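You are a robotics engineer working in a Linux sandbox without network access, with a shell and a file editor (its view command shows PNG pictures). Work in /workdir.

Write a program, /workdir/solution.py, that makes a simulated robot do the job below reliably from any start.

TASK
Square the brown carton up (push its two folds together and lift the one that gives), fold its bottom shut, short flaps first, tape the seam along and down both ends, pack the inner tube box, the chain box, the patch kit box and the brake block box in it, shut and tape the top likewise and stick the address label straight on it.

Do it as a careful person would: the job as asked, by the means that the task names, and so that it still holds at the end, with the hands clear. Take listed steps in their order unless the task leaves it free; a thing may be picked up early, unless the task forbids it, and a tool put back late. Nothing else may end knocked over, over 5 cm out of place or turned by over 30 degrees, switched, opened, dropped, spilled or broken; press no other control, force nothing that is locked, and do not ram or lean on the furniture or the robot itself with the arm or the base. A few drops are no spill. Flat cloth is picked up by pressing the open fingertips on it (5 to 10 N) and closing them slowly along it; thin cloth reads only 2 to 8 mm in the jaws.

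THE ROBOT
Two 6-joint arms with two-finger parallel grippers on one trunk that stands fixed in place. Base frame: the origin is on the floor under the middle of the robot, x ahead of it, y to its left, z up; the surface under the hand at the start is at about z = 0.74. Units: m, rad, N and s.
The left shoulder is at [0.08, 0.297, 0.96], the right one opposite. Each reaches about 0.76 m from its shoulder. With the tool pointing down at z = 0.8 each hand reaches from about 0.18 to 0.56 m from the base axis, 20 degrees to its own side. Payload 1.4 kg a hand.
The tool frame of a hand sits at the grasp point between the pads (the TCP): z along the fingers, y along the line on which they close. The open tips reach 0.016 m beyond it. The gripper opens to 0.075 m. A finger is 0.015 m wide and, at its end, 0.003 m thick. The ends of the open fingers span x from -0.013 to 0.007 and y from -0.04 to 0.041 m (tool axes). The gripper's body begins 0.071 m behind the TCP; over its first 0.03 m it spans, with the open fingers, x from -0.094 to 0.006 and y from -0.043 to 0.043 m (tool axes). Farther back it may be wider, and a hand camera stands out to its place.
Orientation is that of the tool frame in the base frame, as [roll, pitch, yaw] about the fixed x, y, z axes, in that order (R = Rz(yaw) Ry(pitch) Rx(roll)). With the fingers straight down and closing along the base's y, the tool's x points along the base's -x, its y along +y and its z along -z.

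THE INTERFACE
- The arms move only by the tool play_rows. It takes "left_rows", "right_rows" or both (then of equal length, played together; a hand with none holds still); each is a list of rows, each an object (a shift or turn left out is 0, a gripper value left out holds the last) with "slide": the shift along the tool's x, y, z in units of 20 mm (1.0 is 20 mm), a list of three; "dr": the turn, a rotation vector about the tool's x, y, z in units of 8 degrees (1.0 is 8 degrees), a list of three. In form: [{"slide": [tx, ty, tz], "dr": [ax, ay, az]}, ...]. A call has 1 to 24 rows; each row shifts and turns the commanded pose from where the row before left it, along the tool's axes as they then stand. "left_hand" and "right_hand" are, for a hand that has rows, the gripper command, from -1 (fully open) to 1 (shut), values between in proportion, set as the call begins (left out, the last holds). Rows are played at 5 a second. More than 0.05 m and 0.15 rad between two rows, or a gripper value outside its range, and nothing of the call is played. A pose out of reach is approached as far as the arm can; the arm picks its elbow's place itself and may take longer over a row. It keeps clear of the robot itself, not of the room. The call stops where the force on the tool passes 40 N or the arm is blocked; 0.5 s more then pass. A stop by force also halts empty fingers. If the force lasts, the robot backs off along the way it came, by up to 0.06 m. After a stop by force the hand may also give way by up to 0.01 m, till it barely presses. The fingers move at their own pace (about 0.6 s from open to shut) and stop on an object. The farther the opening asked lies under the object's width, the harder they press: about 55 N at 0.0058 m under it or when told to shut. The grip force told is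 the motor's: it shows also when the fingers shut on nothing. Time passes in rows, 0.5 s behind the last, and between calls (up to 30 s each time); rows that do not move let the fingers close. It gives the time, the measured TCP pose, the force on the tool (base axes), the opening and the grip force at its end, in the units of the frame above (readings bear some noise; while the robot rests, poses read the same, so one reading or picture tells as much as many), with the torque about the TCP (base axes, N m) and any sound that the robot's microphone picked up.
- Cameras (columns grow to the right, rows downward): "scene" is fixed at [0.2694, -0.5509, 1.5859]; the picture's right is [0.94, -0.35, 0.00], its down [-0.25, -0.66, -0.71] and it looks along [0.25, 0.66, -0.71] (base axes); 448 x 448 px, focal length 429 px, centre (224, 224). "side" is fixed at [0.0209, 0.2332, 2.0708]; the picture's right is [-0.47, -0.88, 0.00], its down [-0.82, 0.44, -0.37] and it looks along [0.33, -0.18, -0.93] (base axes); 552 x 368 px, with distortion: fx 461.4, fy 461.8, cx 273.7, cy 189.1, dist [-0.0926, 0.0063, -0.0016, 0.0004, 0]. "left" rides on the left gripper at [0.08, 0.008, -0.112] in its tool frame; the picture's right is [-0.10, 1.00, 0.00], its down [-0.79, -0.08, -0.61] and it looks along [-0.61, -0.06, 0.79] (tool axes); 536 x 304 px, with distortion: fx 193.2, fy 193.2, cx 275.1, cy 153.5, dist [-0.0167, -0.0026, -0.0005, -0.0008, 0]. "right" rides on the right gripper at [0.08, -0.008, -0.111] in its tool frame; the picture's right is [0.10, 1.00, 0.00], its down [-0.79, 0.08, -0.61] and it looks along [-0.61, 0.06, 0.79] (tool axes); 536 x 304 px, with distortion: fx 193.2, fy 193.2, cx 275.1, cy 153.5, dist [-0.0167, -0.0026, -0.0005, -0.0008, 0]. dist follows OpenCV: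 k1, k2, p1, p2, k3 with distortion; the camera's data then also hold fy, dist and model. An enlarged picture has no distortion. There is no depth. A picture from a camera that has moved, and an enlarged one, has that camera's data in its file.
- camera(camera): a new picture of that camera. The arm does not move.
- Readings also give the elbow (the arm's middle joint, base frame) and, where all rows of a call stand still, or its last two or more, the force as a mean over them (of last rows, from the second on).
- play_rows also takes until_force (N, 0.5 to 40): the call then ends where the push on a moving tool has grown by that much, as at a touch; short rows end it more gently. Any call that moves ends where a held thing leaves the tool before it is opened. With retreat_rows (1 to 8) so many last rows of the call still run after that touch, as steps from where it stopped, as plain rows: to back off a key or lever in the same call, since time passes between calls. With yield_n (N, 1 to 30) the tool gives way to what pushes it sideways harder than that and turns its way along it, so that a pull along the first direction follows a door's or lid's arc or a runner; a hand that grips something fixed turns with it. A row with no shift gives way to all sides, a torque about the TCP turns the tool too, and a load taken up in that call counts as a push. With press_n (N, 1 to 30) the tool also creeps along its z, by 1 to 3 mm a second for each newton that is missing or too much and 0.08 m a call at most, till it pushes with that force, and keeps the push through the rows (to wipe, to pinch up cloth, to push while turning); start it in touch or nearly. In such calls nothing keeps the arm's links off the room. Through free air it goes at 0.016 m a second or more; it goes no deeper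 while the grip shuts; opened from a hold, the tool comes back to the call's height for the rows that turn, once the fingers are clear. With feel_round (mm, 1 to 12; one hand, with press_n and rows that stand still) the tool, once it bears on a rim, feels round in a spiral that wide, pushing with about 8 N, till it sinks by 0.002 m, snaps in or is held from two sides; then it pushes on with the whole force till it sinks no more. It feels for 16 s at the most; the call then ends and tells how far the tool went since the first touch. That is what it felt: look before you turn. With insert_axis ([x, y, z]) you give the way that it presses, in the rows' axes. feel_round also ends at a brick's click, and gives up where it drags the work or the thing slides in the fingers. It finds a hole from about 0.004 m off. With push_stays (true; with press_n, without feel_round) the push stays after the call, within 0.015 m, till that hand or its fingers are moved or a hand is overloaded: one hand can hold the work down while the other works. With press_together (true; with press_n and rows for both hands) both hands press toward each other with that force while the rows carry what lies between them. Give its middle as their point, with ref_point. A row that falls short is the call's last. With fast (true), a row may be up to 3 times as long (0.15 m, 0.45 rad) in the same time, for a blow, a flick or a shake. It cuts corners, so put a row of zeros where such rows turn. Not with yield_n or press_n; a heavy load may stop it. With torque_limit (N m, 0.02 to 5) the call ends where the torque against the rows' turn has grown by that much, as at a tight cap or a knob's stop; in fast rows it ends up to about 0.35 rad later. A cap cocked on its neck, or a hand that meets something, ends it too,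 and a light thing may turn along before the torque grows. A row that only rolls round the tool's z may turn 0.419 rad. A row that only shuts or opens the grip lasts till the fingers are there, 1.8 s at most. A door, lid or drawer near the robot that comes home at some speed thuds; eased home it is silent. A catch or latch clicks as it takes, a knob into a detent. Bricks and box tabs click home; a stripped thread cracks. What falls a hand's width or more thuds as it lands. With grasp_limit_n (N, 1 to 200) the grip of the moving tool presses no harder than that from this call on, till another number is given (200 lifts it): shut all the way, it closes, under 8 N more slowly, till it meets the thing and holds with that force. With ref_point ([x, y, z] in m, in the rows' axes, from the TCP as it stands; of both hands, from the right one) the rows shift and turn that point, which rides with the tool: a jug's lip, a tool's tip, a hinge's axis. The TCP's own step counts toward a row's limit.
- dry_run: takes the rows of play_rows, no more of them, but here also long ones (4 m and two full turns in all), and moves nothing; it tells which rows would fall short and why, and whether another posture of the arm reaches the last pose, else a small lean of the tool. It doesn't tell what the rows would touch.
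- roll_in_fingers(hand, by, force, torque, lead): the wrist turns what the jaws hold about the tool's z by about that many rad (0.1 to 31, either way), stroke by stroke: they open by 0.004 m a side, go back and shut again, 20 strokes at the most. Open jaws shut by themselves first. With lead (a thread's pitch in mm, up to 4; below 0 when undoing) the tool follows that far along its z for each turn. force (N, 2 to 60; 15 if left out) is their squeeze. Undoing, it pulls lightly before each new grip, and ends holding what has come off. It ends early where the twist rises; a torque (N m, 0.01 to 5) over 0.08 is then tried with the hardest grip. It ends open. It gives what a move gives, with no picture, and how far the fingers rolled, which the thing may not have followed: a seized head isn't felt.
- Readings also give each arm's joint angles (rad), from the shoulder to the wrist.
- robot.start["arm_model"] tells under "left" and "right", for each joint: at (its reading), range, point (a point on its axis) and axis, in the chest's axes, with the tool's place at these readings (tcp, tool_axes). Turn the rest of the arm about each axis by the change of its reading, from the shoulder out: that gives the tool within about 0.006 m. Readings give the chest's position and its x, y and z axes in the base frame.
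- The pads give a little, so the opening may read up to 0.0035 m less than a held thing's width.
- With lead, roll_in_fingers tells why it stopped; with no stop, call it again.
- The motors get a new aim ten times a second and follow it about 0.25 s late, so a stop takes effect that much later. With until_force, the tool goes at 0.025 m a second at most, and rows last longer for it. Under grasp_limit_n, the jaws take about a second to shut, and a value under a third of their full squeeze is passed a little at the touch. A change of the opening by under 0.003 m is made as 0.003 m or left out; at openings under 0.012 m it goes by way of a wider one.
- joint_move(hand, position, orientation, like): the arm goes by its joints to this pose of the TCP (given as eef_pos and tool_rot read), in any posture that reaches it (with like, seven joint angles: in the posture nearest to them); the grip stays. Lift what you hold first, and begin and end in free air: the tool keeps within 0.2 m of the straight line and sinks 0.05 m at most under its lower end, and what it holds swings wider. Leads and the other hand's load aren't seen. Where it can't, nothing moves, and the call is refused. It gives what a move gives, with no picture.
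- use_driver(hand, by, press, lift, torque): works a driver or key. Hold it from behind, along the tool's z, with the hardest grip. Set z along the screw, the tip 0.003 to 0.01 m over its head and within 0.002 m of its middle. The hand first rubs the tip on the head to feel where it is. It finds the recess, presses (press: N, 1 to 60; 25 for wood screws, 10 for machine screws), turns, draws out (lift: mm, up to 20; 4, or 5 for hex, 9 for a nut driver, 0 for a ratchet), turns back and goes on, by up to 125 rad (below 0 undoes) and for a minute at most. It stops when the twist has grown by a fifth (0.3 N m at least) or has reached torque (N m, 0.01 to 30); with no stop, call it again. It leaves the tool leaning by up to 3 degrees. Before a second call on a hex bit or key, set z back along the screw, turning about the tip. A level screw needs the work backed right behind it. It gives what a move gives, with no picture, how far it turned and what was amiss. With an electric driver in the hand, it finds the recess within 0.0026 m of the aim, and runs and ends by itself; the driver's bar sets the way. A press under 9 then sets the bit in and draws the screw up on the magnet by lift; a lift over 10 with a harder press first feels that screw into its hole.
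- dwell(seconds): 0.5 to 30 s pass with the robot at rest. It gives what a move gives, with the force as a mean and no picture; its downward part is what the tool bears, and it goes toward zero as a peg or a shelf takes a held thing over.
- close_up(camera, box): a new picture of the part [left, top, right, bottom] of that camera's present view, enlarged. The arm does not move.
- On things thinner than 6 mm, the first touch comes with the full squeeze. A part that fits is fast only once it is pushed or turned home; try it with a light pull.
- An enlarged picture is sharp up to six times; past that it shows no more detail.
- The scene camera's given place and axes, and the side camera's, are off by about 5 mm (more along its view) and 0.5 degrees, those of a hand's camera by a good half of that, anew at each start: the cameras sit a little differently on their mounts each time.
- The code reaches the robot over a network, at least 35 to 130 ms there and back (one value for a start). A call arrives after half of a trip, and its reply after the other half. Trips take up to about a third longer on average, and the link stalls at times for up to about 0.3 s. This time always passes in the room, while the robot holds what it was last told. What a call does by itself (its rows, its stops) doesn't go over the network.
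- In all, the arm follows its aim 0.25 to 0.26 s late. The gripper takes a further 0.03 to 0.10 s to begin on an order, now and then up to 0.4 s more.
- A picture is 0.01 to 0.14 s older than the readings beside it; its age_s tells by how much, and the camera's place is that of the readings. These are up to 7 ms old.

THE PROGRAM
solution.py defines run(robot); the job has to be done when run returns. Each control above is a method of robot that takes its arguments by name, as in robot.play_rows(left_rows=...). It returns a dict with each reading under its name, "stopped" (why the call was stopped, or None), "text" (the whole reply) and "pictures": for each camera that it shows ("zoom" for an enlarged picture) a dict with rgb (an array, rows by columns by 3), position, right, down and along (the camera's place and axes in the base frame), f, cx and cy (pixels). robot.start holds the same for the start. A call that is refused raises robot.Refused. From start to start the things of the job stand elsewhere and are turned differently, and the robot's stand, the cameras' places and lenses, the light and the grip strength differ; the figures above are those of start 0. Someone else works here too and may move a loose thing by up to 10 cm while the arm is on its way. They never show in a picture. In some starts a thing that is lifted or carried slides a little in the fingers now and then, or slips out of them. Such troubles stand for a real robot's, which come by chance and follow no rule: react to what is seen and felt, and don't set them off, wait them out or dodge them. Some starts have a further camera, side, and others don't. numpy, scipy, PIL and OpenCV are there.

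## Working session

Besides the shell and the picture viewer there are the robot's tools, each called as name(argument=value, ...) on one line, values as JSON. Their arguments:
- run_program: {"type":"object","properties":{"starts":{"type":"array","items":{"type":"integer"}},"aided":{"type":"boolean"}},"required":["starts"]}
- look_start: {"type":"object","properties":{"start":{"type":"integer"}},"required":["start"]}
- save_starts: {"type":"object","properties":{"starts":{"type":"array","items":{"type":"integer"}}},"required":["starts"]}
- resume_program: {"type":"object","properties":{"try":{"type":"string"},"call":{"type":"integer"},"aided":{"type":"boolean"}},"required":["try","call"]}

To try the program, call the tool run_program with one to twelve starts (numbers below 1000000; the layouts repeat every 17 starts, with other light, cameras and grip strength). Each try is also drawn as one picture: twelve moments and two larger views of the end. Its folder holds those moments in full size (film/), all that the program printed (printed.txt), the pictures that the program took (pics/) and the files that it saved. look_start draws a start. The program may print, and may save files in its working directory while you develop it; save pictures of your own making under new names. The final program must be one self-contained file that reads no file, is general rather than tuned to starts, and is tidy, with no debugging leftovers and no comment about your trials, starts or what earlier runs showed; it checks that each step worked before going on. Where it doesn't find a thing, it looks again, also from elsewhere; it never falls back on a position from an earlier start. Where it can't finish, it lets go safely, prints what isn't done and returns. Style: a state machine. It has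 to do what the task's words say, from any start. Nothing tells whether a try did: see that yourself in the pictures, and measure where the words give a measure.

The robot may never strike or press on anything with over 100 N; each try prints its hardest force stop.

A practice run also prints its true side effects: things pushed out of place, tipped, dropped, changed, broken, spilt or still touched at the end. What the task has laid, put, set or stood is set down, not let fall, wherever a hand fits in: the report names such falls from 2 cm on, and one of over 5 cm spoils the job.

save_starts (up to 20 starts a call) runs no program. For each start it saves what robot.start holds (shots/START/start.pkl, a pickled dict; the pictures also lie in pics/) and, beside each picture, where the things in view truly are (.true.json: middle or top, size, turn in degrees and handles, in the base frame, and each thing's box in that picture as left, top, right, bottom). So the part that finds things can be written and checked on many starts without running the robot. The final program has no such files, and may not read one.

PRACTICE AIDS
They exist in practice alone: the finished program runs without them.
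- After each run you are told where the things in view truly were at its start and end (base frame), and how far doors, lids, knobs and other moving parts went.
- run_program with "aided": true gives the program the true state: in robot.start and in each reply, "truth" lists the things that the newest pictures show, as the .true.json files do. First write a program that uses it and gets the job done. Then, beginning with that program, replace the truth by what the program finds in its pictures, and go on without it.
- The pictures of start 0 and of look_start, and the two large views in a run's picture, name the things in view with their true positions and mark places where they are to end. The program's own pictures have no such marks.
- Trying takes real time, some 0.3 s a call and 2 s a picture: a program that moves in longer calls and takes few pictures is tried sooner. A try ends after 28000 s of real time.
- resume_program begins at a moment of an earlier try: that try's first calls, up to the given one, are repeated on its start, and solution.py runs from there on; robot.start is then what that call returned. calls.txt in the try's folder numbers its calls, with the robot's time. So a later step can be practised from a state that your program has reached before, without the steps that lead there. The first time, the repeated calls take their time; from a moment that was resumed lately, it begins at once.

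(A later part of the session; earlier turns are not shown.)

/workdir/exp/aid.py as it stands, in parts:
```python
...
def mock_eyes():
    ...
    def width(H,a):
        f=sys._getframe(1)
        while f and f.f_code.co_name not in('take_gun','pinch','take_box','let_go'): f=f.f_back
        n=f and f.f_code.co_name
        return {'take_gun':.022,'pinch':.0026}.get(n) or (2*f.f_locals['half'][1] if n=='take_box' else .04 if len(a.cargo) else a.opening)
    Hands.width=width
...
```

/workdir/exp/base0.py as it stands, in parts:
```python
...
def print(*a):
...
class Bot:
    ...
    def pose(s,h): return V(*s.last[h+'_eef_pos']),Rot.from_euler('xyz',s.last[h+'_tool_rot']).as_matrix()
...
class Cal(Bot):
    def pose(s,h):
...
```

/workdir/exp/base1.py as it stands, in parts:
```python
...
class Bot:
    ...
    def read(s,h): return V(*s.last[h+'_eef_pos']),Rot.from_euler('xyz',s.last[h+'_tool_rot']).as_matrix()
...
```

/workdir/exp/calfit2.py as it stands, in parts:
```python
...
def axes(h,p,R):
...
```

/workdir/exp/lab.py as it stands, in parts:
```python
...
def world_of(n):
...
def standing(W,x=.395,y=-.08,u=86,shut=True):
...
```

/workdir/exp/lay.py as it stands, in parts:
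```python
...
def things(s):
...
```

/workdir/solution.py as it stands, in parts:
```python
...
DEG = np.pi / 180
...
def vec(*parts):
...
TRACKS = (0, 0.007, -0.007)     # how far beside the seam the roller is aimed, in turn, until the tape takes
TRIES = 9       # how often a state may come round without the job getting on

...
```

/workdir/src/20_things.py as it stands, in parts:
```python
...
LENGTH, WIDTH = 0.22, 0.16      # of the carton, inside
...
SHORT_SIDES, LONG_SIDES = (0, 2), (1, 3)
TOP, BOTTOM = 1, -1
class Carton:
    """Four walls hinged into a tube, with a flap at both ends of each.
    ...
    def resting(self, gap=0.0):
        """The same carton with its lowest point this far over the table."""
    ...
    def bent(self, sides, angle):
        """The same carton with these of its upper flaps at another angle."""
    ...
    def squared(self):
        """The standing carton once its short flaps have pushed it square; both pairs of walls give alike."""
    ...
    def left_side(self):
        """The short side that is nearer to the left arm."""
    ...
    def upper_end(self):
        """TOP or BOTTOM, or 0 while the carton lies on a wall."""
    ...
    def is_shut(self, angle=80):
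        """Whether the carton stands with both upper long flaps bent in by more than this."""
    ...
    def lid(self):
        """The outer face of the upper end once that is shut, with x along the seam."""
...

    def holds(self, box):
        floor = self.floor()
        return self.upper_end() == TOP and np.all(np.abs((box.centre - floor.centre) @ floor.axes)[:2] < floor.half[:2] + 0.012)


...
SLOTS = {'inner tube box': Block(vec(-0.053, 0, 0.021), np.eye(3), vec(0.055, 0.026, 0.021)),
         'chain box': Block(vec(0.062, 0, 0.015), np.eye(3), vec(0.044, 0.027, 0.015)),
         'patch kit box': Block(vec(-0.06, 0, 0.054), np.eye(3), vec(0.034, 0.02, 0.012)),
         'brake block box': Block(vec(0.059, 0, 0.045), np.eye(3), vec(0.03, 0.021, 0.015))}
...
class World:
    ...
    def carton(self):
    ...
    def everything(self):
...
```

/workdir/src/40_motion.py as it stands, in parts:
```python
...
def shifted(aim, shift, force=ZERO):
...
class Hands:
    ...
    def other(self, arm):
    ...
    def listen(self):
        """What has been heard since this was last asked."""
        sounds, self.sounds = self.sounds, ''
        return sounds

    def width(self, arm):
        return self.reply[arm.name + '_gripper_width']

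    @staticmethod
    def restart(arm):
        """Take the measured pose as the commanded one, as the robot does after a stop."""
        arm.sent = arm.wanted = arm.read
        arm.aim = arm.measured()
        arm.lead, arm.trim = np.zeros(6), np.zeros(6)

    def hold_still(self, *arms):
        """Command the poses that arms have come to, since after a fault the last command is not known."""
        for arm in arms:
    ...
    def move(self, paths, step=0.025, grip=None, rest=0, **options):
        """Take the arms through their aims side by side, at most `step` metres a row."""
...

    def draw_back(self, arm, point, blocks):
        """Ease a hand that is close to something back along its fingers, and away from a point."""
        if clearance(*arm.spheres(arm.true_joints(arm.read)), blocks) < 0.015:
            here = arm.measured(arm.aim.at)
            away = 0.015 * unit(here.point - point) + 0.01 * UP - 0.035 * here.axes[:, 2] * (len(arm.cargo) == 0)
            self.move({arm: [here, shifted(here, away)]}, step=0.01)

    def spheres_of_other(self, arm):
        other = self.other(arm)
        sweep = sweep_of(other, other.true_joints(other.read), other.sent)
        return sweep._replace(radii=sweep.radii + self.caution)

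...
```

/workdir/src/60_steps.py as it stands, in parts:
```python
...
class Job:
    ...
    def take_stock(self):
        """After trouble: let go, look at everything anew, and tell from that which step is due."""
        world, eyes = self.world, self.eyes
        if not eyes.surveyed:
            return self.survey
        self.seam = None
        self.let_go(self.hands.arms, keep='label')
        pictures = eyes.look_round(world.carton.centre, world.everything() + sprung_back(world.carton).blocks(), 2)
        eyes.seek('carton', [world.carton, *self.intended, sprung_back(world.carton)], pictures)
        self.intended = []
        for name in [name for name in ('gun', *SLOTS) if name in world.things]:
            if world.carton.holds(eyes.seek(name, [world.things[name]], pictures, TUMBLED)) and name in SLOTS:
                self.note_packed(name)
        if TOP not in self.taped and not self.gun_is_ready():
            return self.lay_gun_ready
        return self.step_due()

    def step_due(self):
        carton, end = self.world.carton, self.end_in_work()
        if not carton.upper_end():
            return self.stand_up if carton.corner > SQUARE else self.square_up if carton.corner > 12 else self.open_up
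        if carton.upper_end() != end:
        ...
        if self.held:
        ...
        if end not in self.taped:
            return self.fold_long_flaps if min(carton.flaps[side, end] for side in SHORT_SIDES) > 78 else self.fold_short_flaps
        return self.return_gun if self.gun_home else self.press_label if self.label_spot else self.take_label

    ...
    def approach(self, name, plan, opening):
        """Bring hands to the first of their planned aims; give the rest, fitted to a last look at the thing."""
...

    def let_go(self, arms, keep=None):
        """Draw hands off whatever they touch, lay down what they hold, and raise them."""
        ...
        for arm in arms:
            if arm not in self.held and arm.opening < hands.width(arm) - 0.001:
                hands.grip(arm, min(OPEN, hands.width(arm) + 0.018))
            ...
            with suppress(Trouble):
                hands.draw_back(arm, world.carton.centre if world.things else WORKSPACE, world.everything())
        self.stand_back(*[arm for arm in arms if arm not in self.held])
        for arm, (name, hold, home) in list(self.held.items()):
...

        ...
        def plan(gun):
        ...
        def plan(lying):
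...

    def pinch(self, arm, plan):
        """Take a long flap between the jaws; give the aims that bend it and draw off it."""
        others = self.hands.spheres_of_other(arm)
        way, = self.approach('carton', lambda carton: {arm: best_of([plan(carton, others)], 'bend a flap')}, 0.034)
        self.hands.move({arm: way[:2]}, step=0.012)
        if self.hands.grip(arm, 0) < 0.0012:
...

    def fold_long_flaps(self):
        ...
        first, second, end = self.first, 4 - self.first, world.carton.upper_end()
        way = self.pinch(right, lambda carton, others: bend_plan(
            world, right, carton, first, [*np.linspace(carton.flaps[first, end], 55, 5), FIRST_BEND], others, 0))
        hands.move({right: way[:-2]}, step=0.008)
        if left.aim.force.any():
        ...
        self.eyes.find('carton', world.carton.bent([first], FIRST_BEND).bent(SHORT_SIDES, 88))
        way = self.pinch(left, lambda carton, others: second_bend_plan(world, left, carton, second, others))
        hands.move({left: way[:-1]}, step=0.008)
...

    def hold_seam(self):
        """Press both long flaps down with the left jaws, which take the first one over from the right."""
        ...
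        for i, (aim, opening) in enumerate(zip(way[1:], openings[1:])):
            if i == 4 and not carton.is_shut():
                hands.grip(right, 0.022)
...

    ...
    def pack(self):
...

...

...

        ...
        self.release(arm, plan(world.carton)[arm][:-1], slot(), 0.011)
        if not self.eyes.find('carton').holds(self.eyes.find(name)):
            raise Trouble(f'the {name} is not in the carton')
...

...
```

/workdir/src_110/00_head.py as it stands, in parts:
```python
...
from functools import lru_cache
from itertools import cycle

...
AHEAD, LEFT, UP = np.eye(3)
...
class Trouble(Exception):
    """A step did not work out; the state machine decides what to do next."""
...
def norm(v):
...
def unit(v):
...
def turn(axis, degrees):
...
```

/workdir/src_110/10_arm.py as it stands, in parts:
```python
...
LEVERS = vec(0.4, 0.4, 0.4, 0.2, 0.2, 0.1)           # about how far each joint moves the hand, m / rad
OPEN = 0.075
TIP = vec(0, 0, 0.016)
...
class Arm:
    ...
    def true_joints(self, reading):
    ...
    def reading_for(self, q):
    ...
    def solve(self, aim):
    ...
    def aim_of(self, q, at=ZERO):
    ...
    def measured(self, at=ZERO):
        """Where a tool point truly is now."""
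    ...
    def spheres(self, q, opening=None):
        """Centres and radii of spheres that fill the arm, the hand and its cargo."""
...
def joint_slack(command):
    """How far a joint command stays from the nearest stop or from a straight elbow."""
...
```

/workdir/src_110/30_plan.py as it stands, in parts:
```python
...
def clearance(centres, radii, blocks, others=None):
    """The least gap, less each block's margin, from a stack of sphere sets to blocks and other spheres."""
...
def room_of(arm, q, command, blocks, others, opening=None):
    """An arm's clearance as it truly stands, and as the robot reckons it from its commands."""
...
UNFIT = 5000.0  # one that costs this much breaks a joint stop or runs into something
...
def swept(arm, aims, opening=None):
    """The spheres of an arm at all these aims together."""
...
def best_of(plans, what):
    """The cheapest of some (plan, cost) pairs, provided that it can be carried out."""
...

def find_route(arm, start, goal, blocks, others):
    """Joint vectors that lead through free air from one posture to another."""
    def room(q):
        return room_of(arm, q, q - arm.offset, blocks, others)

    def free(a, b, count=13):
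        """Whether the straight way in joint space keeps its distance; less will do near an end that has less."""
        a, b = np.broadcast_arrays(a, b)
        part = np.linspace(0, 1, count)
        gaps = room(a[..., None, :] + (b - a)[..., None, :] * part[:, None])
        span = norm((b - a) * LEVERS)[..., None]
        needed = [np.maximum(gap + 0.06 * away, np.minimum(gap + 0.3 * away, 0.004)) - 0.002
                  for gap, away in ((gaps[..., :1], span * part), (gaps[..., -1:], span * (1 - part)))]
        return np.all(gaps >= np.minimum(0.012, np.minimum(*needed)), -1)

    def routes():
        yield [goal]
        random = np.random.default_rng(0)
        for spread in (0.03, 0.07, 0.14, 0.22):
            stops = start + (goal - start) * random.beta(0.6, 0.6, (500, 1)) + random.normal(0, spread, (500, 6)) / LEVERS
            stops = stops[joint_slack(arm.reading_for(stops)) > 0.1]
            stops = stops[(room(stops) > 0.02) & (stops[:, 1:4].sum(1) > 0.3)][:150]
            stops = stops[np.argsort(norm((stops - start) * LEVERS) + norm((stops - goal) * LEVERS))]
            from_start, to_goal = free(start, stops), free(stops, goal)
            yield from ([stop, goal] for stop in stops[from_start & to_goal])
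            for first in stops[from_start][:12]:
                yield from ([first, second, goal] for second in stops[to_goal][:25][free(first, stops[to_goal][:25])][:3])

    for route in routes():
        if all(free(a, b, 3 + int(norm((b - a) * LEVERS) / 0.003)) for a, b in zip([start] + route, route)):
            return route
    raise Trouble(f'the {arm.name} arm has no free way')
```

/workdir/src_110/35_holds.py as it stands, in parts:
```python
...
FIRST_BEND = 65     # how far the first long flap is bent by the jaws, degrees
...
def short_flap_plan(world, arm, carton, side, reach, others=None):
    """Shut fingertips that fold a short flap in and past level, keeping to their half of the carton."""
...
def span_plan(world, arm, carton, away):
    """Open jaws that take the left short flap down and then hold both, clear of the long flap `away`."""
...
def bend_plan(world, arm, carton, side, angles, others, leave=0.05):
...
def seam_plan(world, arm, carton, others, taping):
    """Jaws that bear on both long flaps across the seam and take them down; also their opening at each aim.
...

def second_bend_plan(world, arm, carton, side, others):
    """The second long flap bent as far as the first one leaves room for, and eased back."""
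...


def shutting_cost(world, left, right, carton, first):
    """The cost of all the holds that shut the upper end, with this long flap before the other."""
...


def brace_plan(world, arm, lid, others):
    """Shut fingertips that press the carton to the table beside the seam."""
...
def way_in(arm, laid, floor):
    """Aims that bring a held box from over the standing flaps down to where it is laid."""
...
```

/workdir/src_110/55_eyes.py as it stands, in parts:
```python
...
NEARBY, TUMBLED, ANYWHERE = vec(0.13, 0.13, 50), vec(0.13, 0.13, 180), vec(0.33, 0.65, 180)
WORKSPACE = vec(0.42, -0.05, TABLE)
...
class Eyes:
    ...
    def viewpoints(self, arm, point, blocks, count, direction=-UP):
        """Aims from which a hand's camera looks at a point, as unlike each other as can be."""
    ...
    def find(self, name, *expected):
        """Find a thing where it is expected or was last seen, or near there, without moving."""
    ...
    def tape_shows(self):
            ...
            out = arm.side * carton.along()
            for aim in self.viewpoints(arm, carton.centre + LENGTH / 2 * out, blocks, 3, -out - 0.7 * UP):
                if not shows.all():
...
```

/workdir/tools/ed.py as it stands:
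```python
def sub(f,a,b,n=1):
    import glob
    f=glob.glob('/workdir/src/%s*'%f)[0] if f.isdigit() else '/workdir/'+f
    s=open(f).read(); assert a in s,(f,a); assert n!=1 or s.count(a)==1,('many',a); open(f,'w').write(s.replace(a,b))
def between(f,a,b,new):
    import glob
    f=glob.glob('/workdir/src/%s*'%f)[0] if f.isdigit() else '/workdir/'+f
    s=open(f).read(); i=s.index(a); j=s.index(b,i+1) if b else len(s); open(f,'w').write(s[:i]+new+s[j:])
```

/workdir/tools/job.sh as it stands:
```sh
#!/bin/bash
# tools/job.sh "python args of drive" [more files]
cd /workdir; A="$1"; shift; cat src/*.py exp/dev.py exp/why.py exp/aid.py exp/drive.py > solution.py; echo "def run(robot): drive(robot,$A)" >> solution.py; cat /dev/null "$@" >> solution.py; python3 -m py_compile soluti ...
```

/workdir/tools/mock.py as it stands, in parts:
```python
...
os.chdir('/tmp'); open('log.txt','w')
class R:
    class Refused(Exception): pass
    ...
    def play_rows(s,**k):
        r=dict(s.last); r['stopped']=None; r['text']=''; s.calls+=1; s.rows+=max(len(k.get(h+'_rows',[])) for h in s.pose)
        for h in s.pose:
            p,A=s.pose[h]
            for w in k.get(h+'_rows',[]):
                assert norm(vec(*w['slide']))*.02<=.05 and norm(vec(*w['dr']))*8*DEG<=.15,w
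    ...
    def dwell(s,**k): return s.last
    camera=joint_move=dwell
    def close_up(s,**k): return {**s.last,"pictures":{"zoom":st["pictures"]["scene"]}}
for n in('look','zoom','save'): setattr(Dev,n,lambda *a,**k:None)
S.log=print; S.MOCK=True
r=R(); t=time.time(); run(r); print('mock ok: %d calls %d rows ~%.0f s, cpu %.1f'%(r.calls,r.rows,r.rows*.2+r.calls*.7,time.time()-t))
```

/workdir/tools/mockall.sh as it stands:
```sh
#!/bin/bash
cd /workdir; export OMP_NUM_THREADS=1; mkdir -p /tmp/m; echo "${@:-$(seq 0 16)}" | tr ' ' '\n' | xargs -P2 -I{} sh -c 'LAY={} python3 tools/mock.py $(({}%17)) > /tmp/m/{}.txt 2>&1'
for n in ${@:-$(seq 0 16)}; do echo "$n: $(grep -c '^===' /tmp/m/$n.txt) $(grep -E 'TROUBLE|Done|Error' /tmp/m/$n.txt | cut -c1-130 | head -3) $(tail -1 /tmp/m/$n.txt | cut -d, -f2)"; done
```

View /workdir/view/a.png

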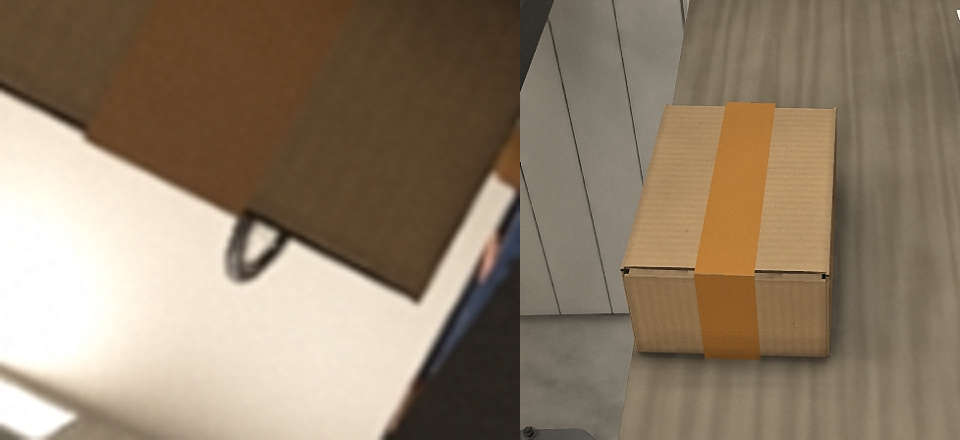

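```bash
cd /workdir/tools; python3 - <<'EOF'
from ed import *
sub('55',"self.viewpoints(arm, carton.centre + LENGTH / 2 * out, blocks, 3, -out - 0.7 * UP)","self.viewpoints(arm, carton.lid().centre + LENGTH / 2 * out, blocks, 3, -out - 0.8 * UP)")
between('30',"def find_route(",None,'''def find_route(arm, start, goal, blocks, others):
    """Joint vectors that lead through free air from one posture to another, as far from things as they can."""
    def room(q):
        return room_of(arm, q, q - arm.offset, blocks, others)

    def length(a, b):
        return norm((b - a) * LEVERS)

    def free(a, b, count=13):
        """Whether the straight way in joint space keeps its distance; less will do near an end that has less."""
        a, b = np.broadcast_arrays(a, b)
        part, span = np.linspace(0, 1, count), length(a, b)[..., None]
        gaps = room(a[..., None, :] + (b - a)[..., None, :] * part[:, None])
        needed = [np.maximum(gap + 0.06 * away, np.minimum(gap + 0.3 * away, 0.004)) - 0.002
                  for gap, away in ((gaps[..., :1], span * part), (gaps[..., -1:], span * (1 - part)))]
        return np.all(gaps >= np.minimum(distance, np.minimum(*needed)), -1)

    def routes(spread):
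        yield [goal]
        stops = start + (goal - start) * random.beta(0.6, 0.6, (500, 1)) + random.normal(0, spread, (500, 6)) / LEVERS
        stops = stops[joint_slack(arm.reading_for(stops)) > 0.1]
        stops = stops[(room(stops) > distance + 0.008) & (stops[:, 1:4].sum(1) > 0.3)][:150]
        stops = stops[np.argsort(length(start, stops) + length(stops, goal))]
        firsts, lasts = free(start, stops), free(stops, goal)
        yield from ([stop, goal] for stop in stops[firsts & lasts])
        seconds = stops[lasts][:25]
        for first in stops[firsts][:12]:
            yield from ([first, second, goal] for second in seconds[free(first, seconds)][:3])

    random = np.random.default_rng(0)
    for distance, spread in [*product((0.026, 0.012), (0.03, 0.07, 0.14)), (0.012, 0.22)]:
        for route in routes(spread):
            if all(free(a, b, 3 + int(length(a, b) / 0.003)) for a, b in zip([start] + route, route)):
                return route
    raise Trouble(f'the {arm.name} arm has no free way')


''')
sub('00',"from itertools import cycle","from itertools import cycle, product")
s=open('mock.py').read()
s=s.replace("""        for h in s.pose:
            p,A=s.pose[h]
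            for w in k.get(h+'_rows',[]):""","""        cut=None
        if RG.random()<float(os.environ.get('FAULT',0)) and s.calls>8: cut=RG.integers(0,max(len(k.get(h+'_rows',[])) for h in s.pose)+1); r['stopped']='injected'
        for h in s.pose:
            p,A=s.pose[h]
            for w in k.get(h+'_rows',[])[:cut]:""").replace("class R:","RG=np.random.default_rng(int(os.environ.get('LAY',0)))\nclass R:")
s=s.replace("    camera=joint_move=dwell","    camera=joint_move=dwell")
open('mock.py','w').write(s)
EOF
cd ..; tools/job.sh "None,troubles=60"; time FAULT=0.03 tools/mockall.sh 5 9 12 15; for n in 5 9 12 15; do grep -E "TROUBLE|PRINT (Not|Done)|Error" /tmp/m/$n.txt | sed 's/TROUBLE a move was cut short: injected//; s/:[0-9]*//g' | tr -d "'" | cut -c1-130; echo; done
```

```text
5: 26 TROUBLE a move was cut short: injected #32 ['open_up:2204', 'slide_flat:2159', 'approach:2009', 'travel:1346', 'move:1277']
TROUBLE a move was cut short: injected #54 ['open_up:2204', 'slide_flat:2159', 'approach:2010', 'settle:1295', 'move:1277']
TROUBLE a move was cut short: injected #95 ['square_up:2222', 'approach:2009', 'travel:1346', 'move:1277']  cpu 58.5
9: 18 TROUBLE a move was cut short: injected #11 ['lay_gun_ready:2115', 'move_gun:2107', 'take_gun:2099', 'settle:1295', 'move:1277']
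TROUBLE a move was cut short: injected #64 ['open_up:2204', 'slide_flat:2159', 'move:1277']
TROUBLE a move was cut short: injected #74 ['take_stock:1955', 'look_round:1806', 'travel:1346', 'move:1277']  -9.994835996186705
12: 25 TROUBLE a move was cut short: injected #13 ['lay_gun_ready:2115', 'move_gun:2107', 'take_gun:2099', 'settle:1295', 'move:1277']
TROUBLE a move was cut short: injected #40 ['lay_gun_ready:2115', 'move_gun:2109', 'put_down:2061', 'release:2047', 'move:1277']
TROUBLE a move was cut short: injected #112 ['open_up:2206', '<genexpr>:2206', 'squeeze_folds:2189', 'settle:1295', 'move:1277']  cpu 31.3
15: 23 TROUBLE a move was cut short: injected #17 ['lay_gun_ready:2115', 'move_gun:2109', 'put_down:2061', 'release:2047', 'move:1277']
TROUBLE a move was cut short: injected #50 ['lay_gun_ready:2115', 'move_gun:2107', 'take_gun:2097', 'approach:2009', 'travel:1346'
TROUBLE a move was cut short: injected #88 ['lay_gun_ready:2115', 'move_gun:2109', 'put_down:2061', 'release:2048', 'settle:1295',  cpu 34.2
 #32 [open_up, slide_flat, approach, travel, move]
 #54 [open_up, slide_flat, approach, settle, move]
 #95 [square_up, approach, travel, move]
 #121 [square_up, move]
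 #139 [square_up, approach, settle, move]
 #172 [stand_up, carry, move]
 #193 [stand_up, carry, approach, settle, move]
 #219 [fold_short_flaps, approach, settle, move]
 #254 [fold_long_flaps, pinch, move]
 #265 [take_stock, look_round, travel, move]
PRINT Not done shutting and taping the bottom, shutting and taping the top, packing the inner tube box, packing the chain box, pac

 #11 [lay_gun_ready, move_gun, take_gun, settle, move]
 #64 [open_up, slide_flat, move]
 #74 [take_stock, look_round, travel, move]
 #111 [open_up, <genexpr>, squeeze_folds, settle, move]
 #253 [tape_far_end, _roll, roll, move]
AssertionError {slide [7.541429453459944, -9.994835996186705, -15.89096942327406], dr [5.8312884863845165, 10.400454000762677, -2.
AssertionError {slide [7.541429453459944, -9.994835996186705, -15.89096942327406], dr [5.8312884863845165, 10.400454000762677, -2.

 #13 [lay_gun_ready, move_gun, take_gun, settle, move]
 #40 [lay_gun_ready, move_gun, put_down, release, move]
 #112 [open_up, <genexpr>, squeeze_folds, settle, move]
 #132 [open_up, <genexpr>, squeeze_folds, approach, settle, move]
 #139 [take_stock, look_round, travel, move]
 #170 [open_up, <genexpr>, squeeze_folds, move]
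 #200 [open_up, <genexpr>, squeeze_folds, move]
 #222 [open_up, <genexpr>, squeeze_folds, settle, move]
 #256 [open_up, <genexpr>, squeeze_folds, move]
 #312 [fold_long_flaps, pinch, approach, settle, move]
PRINT Not done shutting and taping the bottom, shutting and taping the top, packing the inner tube box, packing the chain box, pac

 #17 [lay_gun_ready, move_gun, put_down, release, move]
 #50 [lay_gun_ready, move_gun, take_gun, approach, travel, move]
 #88 [lay_gun_ready, move_gun, put_down, release, settle, move]
 #115 [take_stock, look_round, travel, move]
 #131 [take_stock, look_round, travel, move]
 #143 [take_stock, look_round, travel, move]
 #232 [stand_up, carry, approach, travel, move]
 #275 [fold_long_flaps, pinch, approach, settle, move]
 #291 [take_stock, look_round, travel, move]
 #308 [fold_long_flaps, pinch, approach, travel, move]
PRINT Not done shutting and taping the bottom, shutting and taping the top, packing the inner tube box, packing the chain box, pac

real	1m33.543s
user	2m38.735s
sys	0m3.782s
```

```bash
cd /workdir; tail -25 /tmp/m/9.txt | grep -A1 "solution.py" | grep -v "^--" | cut -c1-150 | tail -12; cd tools; python3 - <<'EOF'
from ed import *
s=open('mock.py').read()
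s=s.replace("""        cut=None
""","""        cut=None
        for h in s.pose:
            for w in k.get(h+'_rows',[]):
                if norm(vec(*w['slide']))*.02>.05 or norm(vec(*w['dr']))*8*DEG>.15: raise s.Refused('row too long')
""").replace("S.log=print;","S.TRIES*=1+9*('FAULT' in os.environ); S.log=print;")
open('mock.py','w').write(s)
sub('60','TRIES = 9 ','TRIES = 12')
EOF
cat > /workdir/tools/faults.sh <<'EOF'
#!/bin/bash
cd /workdir; tools/job.sh "None,troubles=60"; FAULT=${FAULT:-0.02} tools/mockall.sh "$@" >/dev/null
for n in "$@"; do echo "## $n: $(grep -c 'TROUBLE.*injected' /tmp/m/$n.txt) injected"; grep -E "TROUBLE|PRINT (Not|Done)|Error" /tmp/m/$n.txt | sed 's/:[0-9]*//g; s/a move was cut short//; s/TROUBLE//' | tr -d "'" | awk '/injected/{p=$0; next}{if(p)print "    after" p; p=""; print}' | sed 's/#[0-9]*//' | cut -c1-140 | uniq -c | head -${HEAD:-14}; done
EOF
chmod +x faults.sh; time ./faults.sh 5 9 12 15 1 3
```

```text
  File "/workdir/solution.py", line 2079, in let_go
    self.stand_back(*[arm for arm in arms if arm not in self.held])
  File "/workdir/solution.py", line 2022, in stand_back
    self.hands.travel(arm, arm.raised(), self.world.everything())
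  File "/workdir/solution.py", line 1346, in travel
    self.move({arm: path[:-1] + [goal]}, step=0.04, rest=rest)
  File "/workdir/solution.py", line 1269, in move
    fault = self.play({arm: way[first:first + 24] for arm, way in ways.items()}, options)
  File "/workdir/solution.py", line 1242, in play
    self.note(self.robot.play_rows(**rows, **options))
  File "/workdir/solution.py", line 2651, in f
    try: r=getattr(s.r,name)(**k)
## 5: 26 injected
      1     after  injected  [lay_label, settle, move]
      1 PRINT Done.
## 9: 14 injected
      1     after  injected  [lay_label, settle, move]
      1 PRINT Done.
## 12: 25 injected
      1     after  injected  [pack, release, settle, move]
      4  the right arm has no free way  [take_stock, let_go, put_down, travel, find_route]
      1     after  injected  [fold_long_flaps, move]
      1  no posture serves to bend a flap  [fold_long_flaps, pinch, approach, <lambda>, best_of]
      1     after  injected  [take_stock, look_round, travel, move]
      5  no posture serves to bend a flap  [fold_long_flaps, pinch, approach, <lambda>, best_of]
      1     after  injected  [take_stock, look_round, travel, move]
      9  no posture serves to bend a flap  [fold_long_flaps, pinch, approach, <lambda>, best_of]
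      1     after  injected  [take_stock, look_round, travel, move]
      3  no posture serves to bend a flap  [fold_long_flaps, pinch, approach, <lambda>, best_of]
      1     after  injected  [take_stock, look_round, travel, move]
      5  no posture serves to bend a flap  [fold_long_flaps, pinch, approach, <lambda>, best_of]
      1     after  injected  [take_stock, look_round, travel, move]
      5  no posture serves to bend a flap  [fold_long_flaps, pinch, approach, <lambda>, best_of]
## 15: 21 injected
      1     after  injected  [tape, take_gun, approach, settle, move]
      1 PRINT Done.
## 1: 9 injected
      1     after  injected  [tape, approach, travel, move]
      1 PRINT Done.
## 3: 22 injected
      1     after  injected  [lay_label, move]
      1 PRINT Done.
real	8m43.030s
user	14m59.006s
sys	0m35.817s
```

```bash
cd /workdir; grep -n -m1 -B8 -A6 "TROUBLE no posture serves to bend" /tmp/m/12.txt | cut -c1-220; grep -n -m1 -B6 -A3 "TROUBLE the right arm has no free" /tmp/m/12.txt | cut -c1-200; cat exp/why.py; grep -h "^=== .* fold_long_flaps" /tmp/m/{5,9,15,1,3}.txt | cut -d' ' -f6- | grep "[TB][13]=[1-7]"
```

```text
134-   #757 injected []
135-   #758 injected []
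136-   #759 injected []
137-PRINT fold_long_flaps: a move was cut short: injected
138-TROUBLE a move was cut short: injected #759 ['fold_long_flaps:2358', 'move:1277']
139-=== #759 take_stock t=0 cpu=137 0.400 -0.080 0.792 u86 z1.00 th90 T0=88 B0=90 T1=65 B1=90 T2=88 B2=90 B3=90
140-=== #773 fold_long_flaps t=0 cpu=141 0.400 -0.080 0.792 u86 z1.00 th90 T0=88 B0=90 T1=65 B1=90 T2=88 B2=90 B3=90
141-PRINT fold_long_flaps: no posture serves to bend a flap
142:TROUBLE no posture serves to bend a flap #773 ['fold_long_flaps:2348', 'pinch:2338', 'approach:2007', '<lambda>:2338', 'best_of:606']
143-pinch_plan right 5707 of 8: 0:[ 0.48 -0.09  0.88] sph24/50 -15mm; 1:[ 0.39 -0.19  0.79] sph26/50 -1mm; 1:[ 0.39 -0.15  0.84] sph19/50 -4mm; 1:[ 0.48 -0.09  0.88] sph22/50 -1mm; 6:[ 0.39 -0.19  0.79] s
144-=== #773 take_stock t=0 cpu=142 0.400 -0.080 0.792 u86 z1.00 th90 T0=88 B0=90 T1=65 B1=90 T2=88 B2=90 B3=90
145-   #777 injected []
146-   #778 injected []
147-   #779 injected []
148-PRINT take_stock: a move was cut short: injected
71-   #418 injected []
72-   #419 injected []
73-PRINT pack: a move was cut short: injected
74-TROUBLE a move was cut short: injected #419 ['pack:2543', 'release:2048', 'settle:1295', 'move:1277']
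75-=== #419 take_stock t=0 cpu=85 0.400 -0.080 0.792 u86 z1.00 th90 B0=90 B1=90 B2=90 B3=90
76-PRINT take_stock: the right arm has no free way
77:TROUBLE the right arm has no free way #422 ['take_stock:1954', 'let_go:2082', 'put_down:2058', 'travel:1341', 'find_route:655']
78-=== #422 take_stock t=0 cpu=87 0.400 -0.080 0.792 u86 z1.00 th90 B0=90 B1=90 B2=90 B3=90
79-PRINT take_stock: the right arm has no free way
80-TROUBLE the right arm has no free way #424 ['take_stock:1954', 'let_go:2082', 'put_down:2058', 'travel:1341', 'find_route:655']


_choose=choose; _way_cost=way_cost; WHY=[]
def explain(arm,stages,aims,opening,cost):
    o=[]
    for i,(s,a) in enumerate(zip(stages,aims)):
        q=arm.solve(a); c=arm.command_for(a); sp=arm.spheres(q,opening)
        if joint_slack(c)<.03: o.append('%d:joints%s'%(i,(c/DEG).round().astype(int)))
        tl=arm.spheres(c,opening)[0]-arm.shift; O=s.others
        for k,P,B,o2 in [(b.centre.round(2),sp[0],[b],None) for b in s.blocks]+[('trunk*',tl,TRUNK,None)]+([('arm',sp[0],[],(O.true,O.radii+.01)),('arm*',tl,[],(O.told,O.radii+.015))] if O else []):
            g=clearance(P[:,None],sp[1][:,None],B,o2)
            if g.min()<0: o.append('%d:%s sph%d/%d %.0fmm'%(i,k,g.argmin(),len(g),1e3*g.min()))
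    WHY.append('%s %s %.0f of %d: %s'%(__import__('sys')._getframe(2).f_code.co_name,arm.name,cost,len(stages),'; '.join(o[:6])))
def choose(arm,stages,opening=None,rigid=False):
    aims,cost=_choose(arm,stages,opening,rigid)
    if cost>=UNFIT: explain(arm,stages,aims,opening,cost)
    return aims,cost
def way_cost(arm,aims,blocks,opening=None,others=None):
    cost=_way_cost(arm,aims,blocks,opening,others)
    if cost>=UNFIT and (len(WHY)<3 or MOCK): explain(arm,[Stage(a,blocks,0,others) for a in aims],aims,opening,cost)
    return cost
0.400 -0.080 0.870 u86 z-1.00 th90 B0=88 B1=65 B2=88 B3=30
0.400 -0.080 0.792 u86 z1.00 th90 T0=88 B0=90 B1=90 T2=88 B2=90 T3=65 B3=90
0.400 -0.100 0.870 u86 z-1.00 th90 B0=88 B1=65 B2=88
0.400 -0.100 0.870 u86 z-1.00 th90 B0=88 B1=65 B2=88
0.400 -0.100 0.870 u86 z-1.00 th90 B0=88 B1=65 B2=88 B3=30
0.400 -0.100 0.870 u86 z-1.00 th90 B0=88 B1=65 B2=88 B3=30
0.400 -0.100 0.870 u86 z-1.00 th90 B0=88 B1=65 B2=88 B3=30
0.400 -0.100 0.870 u86 z-1.00 th90 B0=88 B1=65 B2=88 B3=30
0.400 -0.100 0.792 u86 z1.00 th90 T0=88 B0=90 T1=30 B1=90 T2=88 B2=90 T3=65 B3=90
```

```bash
cd /workdir/tools; python3 - <<'EOF'
from ed import *
between('40',"    def draw_back(","    def spheres_of_other(","")
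sub('20',"""    def holds(self, box):
        floor = self.floor()
        return self.upper_end() == TOP and np.all(np.abs((box.centre - floor.centre) @ floor.axes)[:2] < floor.half[:2] + 0.012)""",
"""    def holds(self, point):
        \"\"\"Whether a point lies in or over the upright carton.\"\"\"
        floor = self.floor()
        return self.upper_end() == TOP and all((np.abs((point - floor.centre) @ floor.axes) < floor.half + 0.012)[:2])""")
sub('60',"pictures, TUMBLED)) and name in SLOTS","pictures, TUMBLED).centre) and name in SLOTS")
sub('60',".holds(self.eyes.find(name)):",".holds(self.eyes.find(name).centre):")
sub('60',"""                hands.draw_back(arm, world.carton.centre if world.things else WORKSPACE, world.everything())
""","""                self.draw_back(arm)
""")
sub('60',"""    def let_go(""","""    def draw_back(self, arm):
        \"\"\"Lift a hand out of the open carton, or ease one that is close to something back along its fingers.\"\"\"
        here, carton = arm.measured(TIP), self.world.things.get('carton')
        if carton and self.unpacked and carton.holds(here.point):
            way_out = [aim for aim in way_in(arm, here, carton.floor())[::-1] if aim.point[2] >= here.point[2]]
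            self.hands.move({arm: way_out}, step=0.012)
        elif carton and clearance(*arm.spheres(arm.true_joints(arm.read)), self.world.everything()) < 0.015:
            away = 0.015 * unit(here.point - carton.centre) + 0.01 * UP - 0.035 * here.axes[:, 2] * (arm not in self.held)
            self.hands.move({arm: [here, shifted(here, away)]}, step=0.01)

    def let_go(""")
sub('30',"""        stops = stops[joint_slack(arm.reading_for(stops)) > 0.1]
""","""        stops = stops[(joint_slack(arm.reading_for(stops)) > 0.1) & (length(stops, arm.solve(arm.aim_of(stops))) < 1e-6)]
""")
EOF
cd ..; export OMP_NUM_THREADS=1; cat > /tmp/a.py <<'EOF'
exec(open('/workdir/exp/lab.py').read())
for n in (12,5,3):
  H,W=world_of(n); L,R=H.arms
  for end in (TOP,BOTTOM):
    c=standing(W,shut=False)
    if end==BOTTOM: c=Carton(c.centre,c.axes@turn(AHEAD,180),90).resting()
    c=c.bent(SHORT_SIDES,88)
    best=min(LONG_SIDES,key=lambda f:shutting_cost(W,L,R,c.bent(range(4),0),f))
    for a,b in((36,0),(36,33),(53,53),(58,58)):
        o=[]
        for first in (best,4-best):
            k=c.bent([best],a).bent([4-best],b); W.things['carton']=k
            way,c1=bend_plan(W,R,k,first,[*np.linspace(k.flaps[first,end],55,5),65],None,0); hold=swept(R,way[-1:],.003); k=k.bent([first],65)
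            c2=second_bend_plan(W,L,k,4-first,hold)[1]; c3=seam_plan(W,L,k.bent([4-first],max(30,k.flaps[4-first,end])),hold,None)[1]
            o.append('%d: %.0f %.0f %.0f'%(first,c1,c2,c3))
        print(n,end,a,b,o,'direct %.0f'%seam_plan(W,L,c.bent([best],a).bent([4-best],b),None,None)[1])
EOF
python3 /tmp/a.py; grep -l "T[13]=5[0-9].*T[13]=5[0-9]\|B[13]=5[0-9].*B[13]=5[0-9]" runs/10*/log.txt
```

```text
12 1 36 0 ['3: 2 1 0', '1: 1 5 0'] direct 0
12 1 36 33 ['3: 2 1 0', '1: 1 5 0'] direct 0
12 1 53 53 ['3: 59 1 0', '1: 1 5 0'] direct 0
12 1 58 58 ['3: 6980 1 0', '1: 1 5 0'] direct 0
12 -1 36 0 ['3: 1 5 0', '1: 5697 1 0'] direct 0
12 -1 36 33 ['3: 1 5 0', '1: 6330 1 0'] direct 0
12 -1 53 53 ['3: 1 5 0', '1: 9476 1 0'] direct 0
12 -1 58 58 ['3: 1 5 0', '1: 9476 1 0'] direct 0
5 1 36 0 ['1: 1 3 0', '3: 2 1 0'] direct 0
5 1 36 33 ['1: 1 8873 5782', '3: 2 1 0'] direct 0
5 1 53 53 ['1: 1 10117 60', '3: 2 1 0'] direct 0
5 1 58 58 ['1: 1 3 0', '3: 59 1 0'] direct 0
5 -1 36 0 ['3: 1 3 0', '1: 5697 1 0'] direct 0
5 -1 36 33 ['3: 1 3 0', '1: 6330 1 0'] direct 0
5 -1 53 53 ['3: 1 3 0', '1: 8927 1 0'] direct 0
5 -1 58 58 ['3: 1 3 0', '1: 9475 1 0'] direct 0
3 1 36 0 ['1: 1 2 0', '3: 1 1 0'] direct 0
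3 1 36 33 ['1: 1 9522 5782', '3: 1 1 0'] direct 0
3 1 53 53 ['1: 1 10118 60', '3: 2 1 0'] direct 0
3 1 58 58 ['1: 1 3 0', '3: 2 1 0'] direct 0
3 -1 36 0 ['3: 1 2 0', '1: 5697 1 1'] direct 0
3 -1 36 33 ['3: 1 2 0', '1: 6330 1 1'] direct 0
3 -1 53 53 ['3: 1 3 0', '1: 8858 1 0'] direct 0
3 -1 58 58 ['3: 1 3 0', '1: 9475 1 0'] direct 0
runs/107_start106/log.txt
```

```bash
cd /workdir/tools; python3 - <<'EOF'
from ed import *
between('35',"def shutting_cost(","def brace_plan(",'''def long_flaps_cost(world, left, right, carton, first, others=None):
    """The cost of the holds that shut the long flaps, with this one before the other."""
    hold, cost = first_bend_plan(world, right, carton, first, others)
    holding, half_shut = swept(right, hold[-1:], 0.022), carton.bent(SHORT_SIDES, 88).bent([first], FIRST_BEND)
    if cost < UNFIT:
        cost += second_bend_plan(world, left, half_shut, 4 - first, holding)[1]
    return cost + seam_plan(world, left, half_shut.bent([4 - first], 30), holding, None)[1]


def shutting_cost(world, left, right, carton, first):
    """The cost of all the holds that shut the upper end, with this long flap before the other."""
    side, carton = carton.left_side(), carton.squared()
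    span, cost = span_plan(world, left, carton, first)
    spanning = swept(left, span[-1:], OPEN)
    cost += long_flaps_cost(world, left, right, carton.bent(SHORT_SIDES, 92), first, spanning)
    if cost < UNFIT:
        cost += short_flap_plan(world, left, carton, side, 0.062)[1]
        cost += short_flap_plan(world, right, carton, 2 - side, 0.052, spanning)[1]
    return cost


''')
sub('35',"def second_bend_plan(",'''def first_bend_plan(world, arm, carton, side, others):
    """The first long flap bent over the short ones, and then a little more."""
    angles = [*np.linspace(carton.flaps[side, carton.upper_end()], FIRST_BEND - 10, 5), FIRST_BEND]
    return bend_plan(world, arm, carton, side, angles, others, 0)


def second_bend_plan(''')
sub('60',"""        way = self.pinch(right, lambda carton, others: bend_plan(
            world, right, carton, first, [*np.linspace(carton.flaps[first, end], 55, 5), FIRST_BEND], others, 0))
""","""        way = self.pinch(right, first, first_bend_plan)
""")
sub('60',"self.pinch(left, lambda carton, others: second_bend_plan(world, left, carton, second, others))","self.pinch(left, second, second_bend_plan)")
sub('60',"def pinch(self, arm, plan):","def pinch(self, arm, side, plan):")
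sub('60',"""        way, = self.approach('carton', lambda carton: {arm: best_of([plan(carton, others)], 'bend a flap')}, 0.034)""",
"""        way, = self.approach('carton', lambda carton: {arm: best_of(
            [plan(self.world, arm, carton, side, others)], 'bend a flap')}, 0.034)""")
sub('60',"""            return self.fold_long_flaps if min(carton.flaps[side, end] for side in SHORT_SIDES) > 78 else self.fold_short_flaps
""","""            return self.fold_again if min(carton.flaps[side, end] for side in SHORT_SIDES) > 78 else self.fold_short_flaps
""")
sub('60',"""    def hold_seam(self):""","""    def fold_again(self):
        \"\"\"Go on from long flaps that have been let go of.\"\"\"
        carton = self.world.carton
        if carton.is_shut(47):
            return self.hold_seam
        self.first = min(LONG_SIDES, key=lambda first: long_flaps_cost(self.world, *self.hands.arms, carton, first))
        return self.fold_long_flaps

    def hold_seam(self):""")
sub('60',"if i == 4 and not carton.is_shut():","if i == 4 and hands.bites(right):")
sub('60',"if arm not in self.held and arm.opening < hands.width(arm) - 0.001:","if arm not in self.held and hands.bites(arm):")
sub('40',"""    @staticmethod
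    def restart(""","""    def bites(self, arm):
        \"\"\"Whether something keeps the jaws wider than they were told to be.\"\"\"
        return self.width(arm) > arm.opening + 0.001

    @staticmethod
    def restart(""")
sub('exp/aid.py',"not in('take_gun','pinch','take_box','let_go')","not in('take_gun','pinch','take_box','let_go','hold_seam')")
sub('exp/aid.py',"{'take_gun':.022,'pinch':.0026}","{'take_gun':.022,'pinch':.0026,'hold_seam':.0026*(a.opening==0 and a.aim.point[2]<1.08)}")
EOF
cd ..; grep -h "^[lr] .* w 0.00[0-9]*" runs/1*/log.txt | awk '{print $NF}' | sort | uniq -c; grep -n "def workable" -A3 src/60_steps.py; tools/job.sh "None,troubles=0"; time tools/mockall.sh 5 12 2 14 8 6
```

```text
     64 0.0000
      1 0.0001
108:    def workable(self, carton, limit=TIGHT):
109-        boxes = self.unpacked if carton.upper_end() == TOP else []
110-        return can_work(self.world, self.hands.arms, carton, boxes, TOP in self.taped, limit)
111-
5: 30 PRINT Done.  cpu 61.1
12: 31 PRINT Done.  cpu 70.8
2: 32 PRINT Done.  cpu 172.1
14: 32 PRINT Done.  cpu 193.8
8: 35 PRINT Done.  cpu 86.7
6: 34 PRINT Done.  cpu 79.2
real	5m45.029s
user	10m45.178s
sys	0m15.034s
```

```bash
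cd /workdir; tools/job.sh "None,troubles=10"; rm -rf src_111; cp -r src src_111; df -h /workdir | tail -1
```

```text
/dev/vda        252G  2.8G   79G   4% /
```

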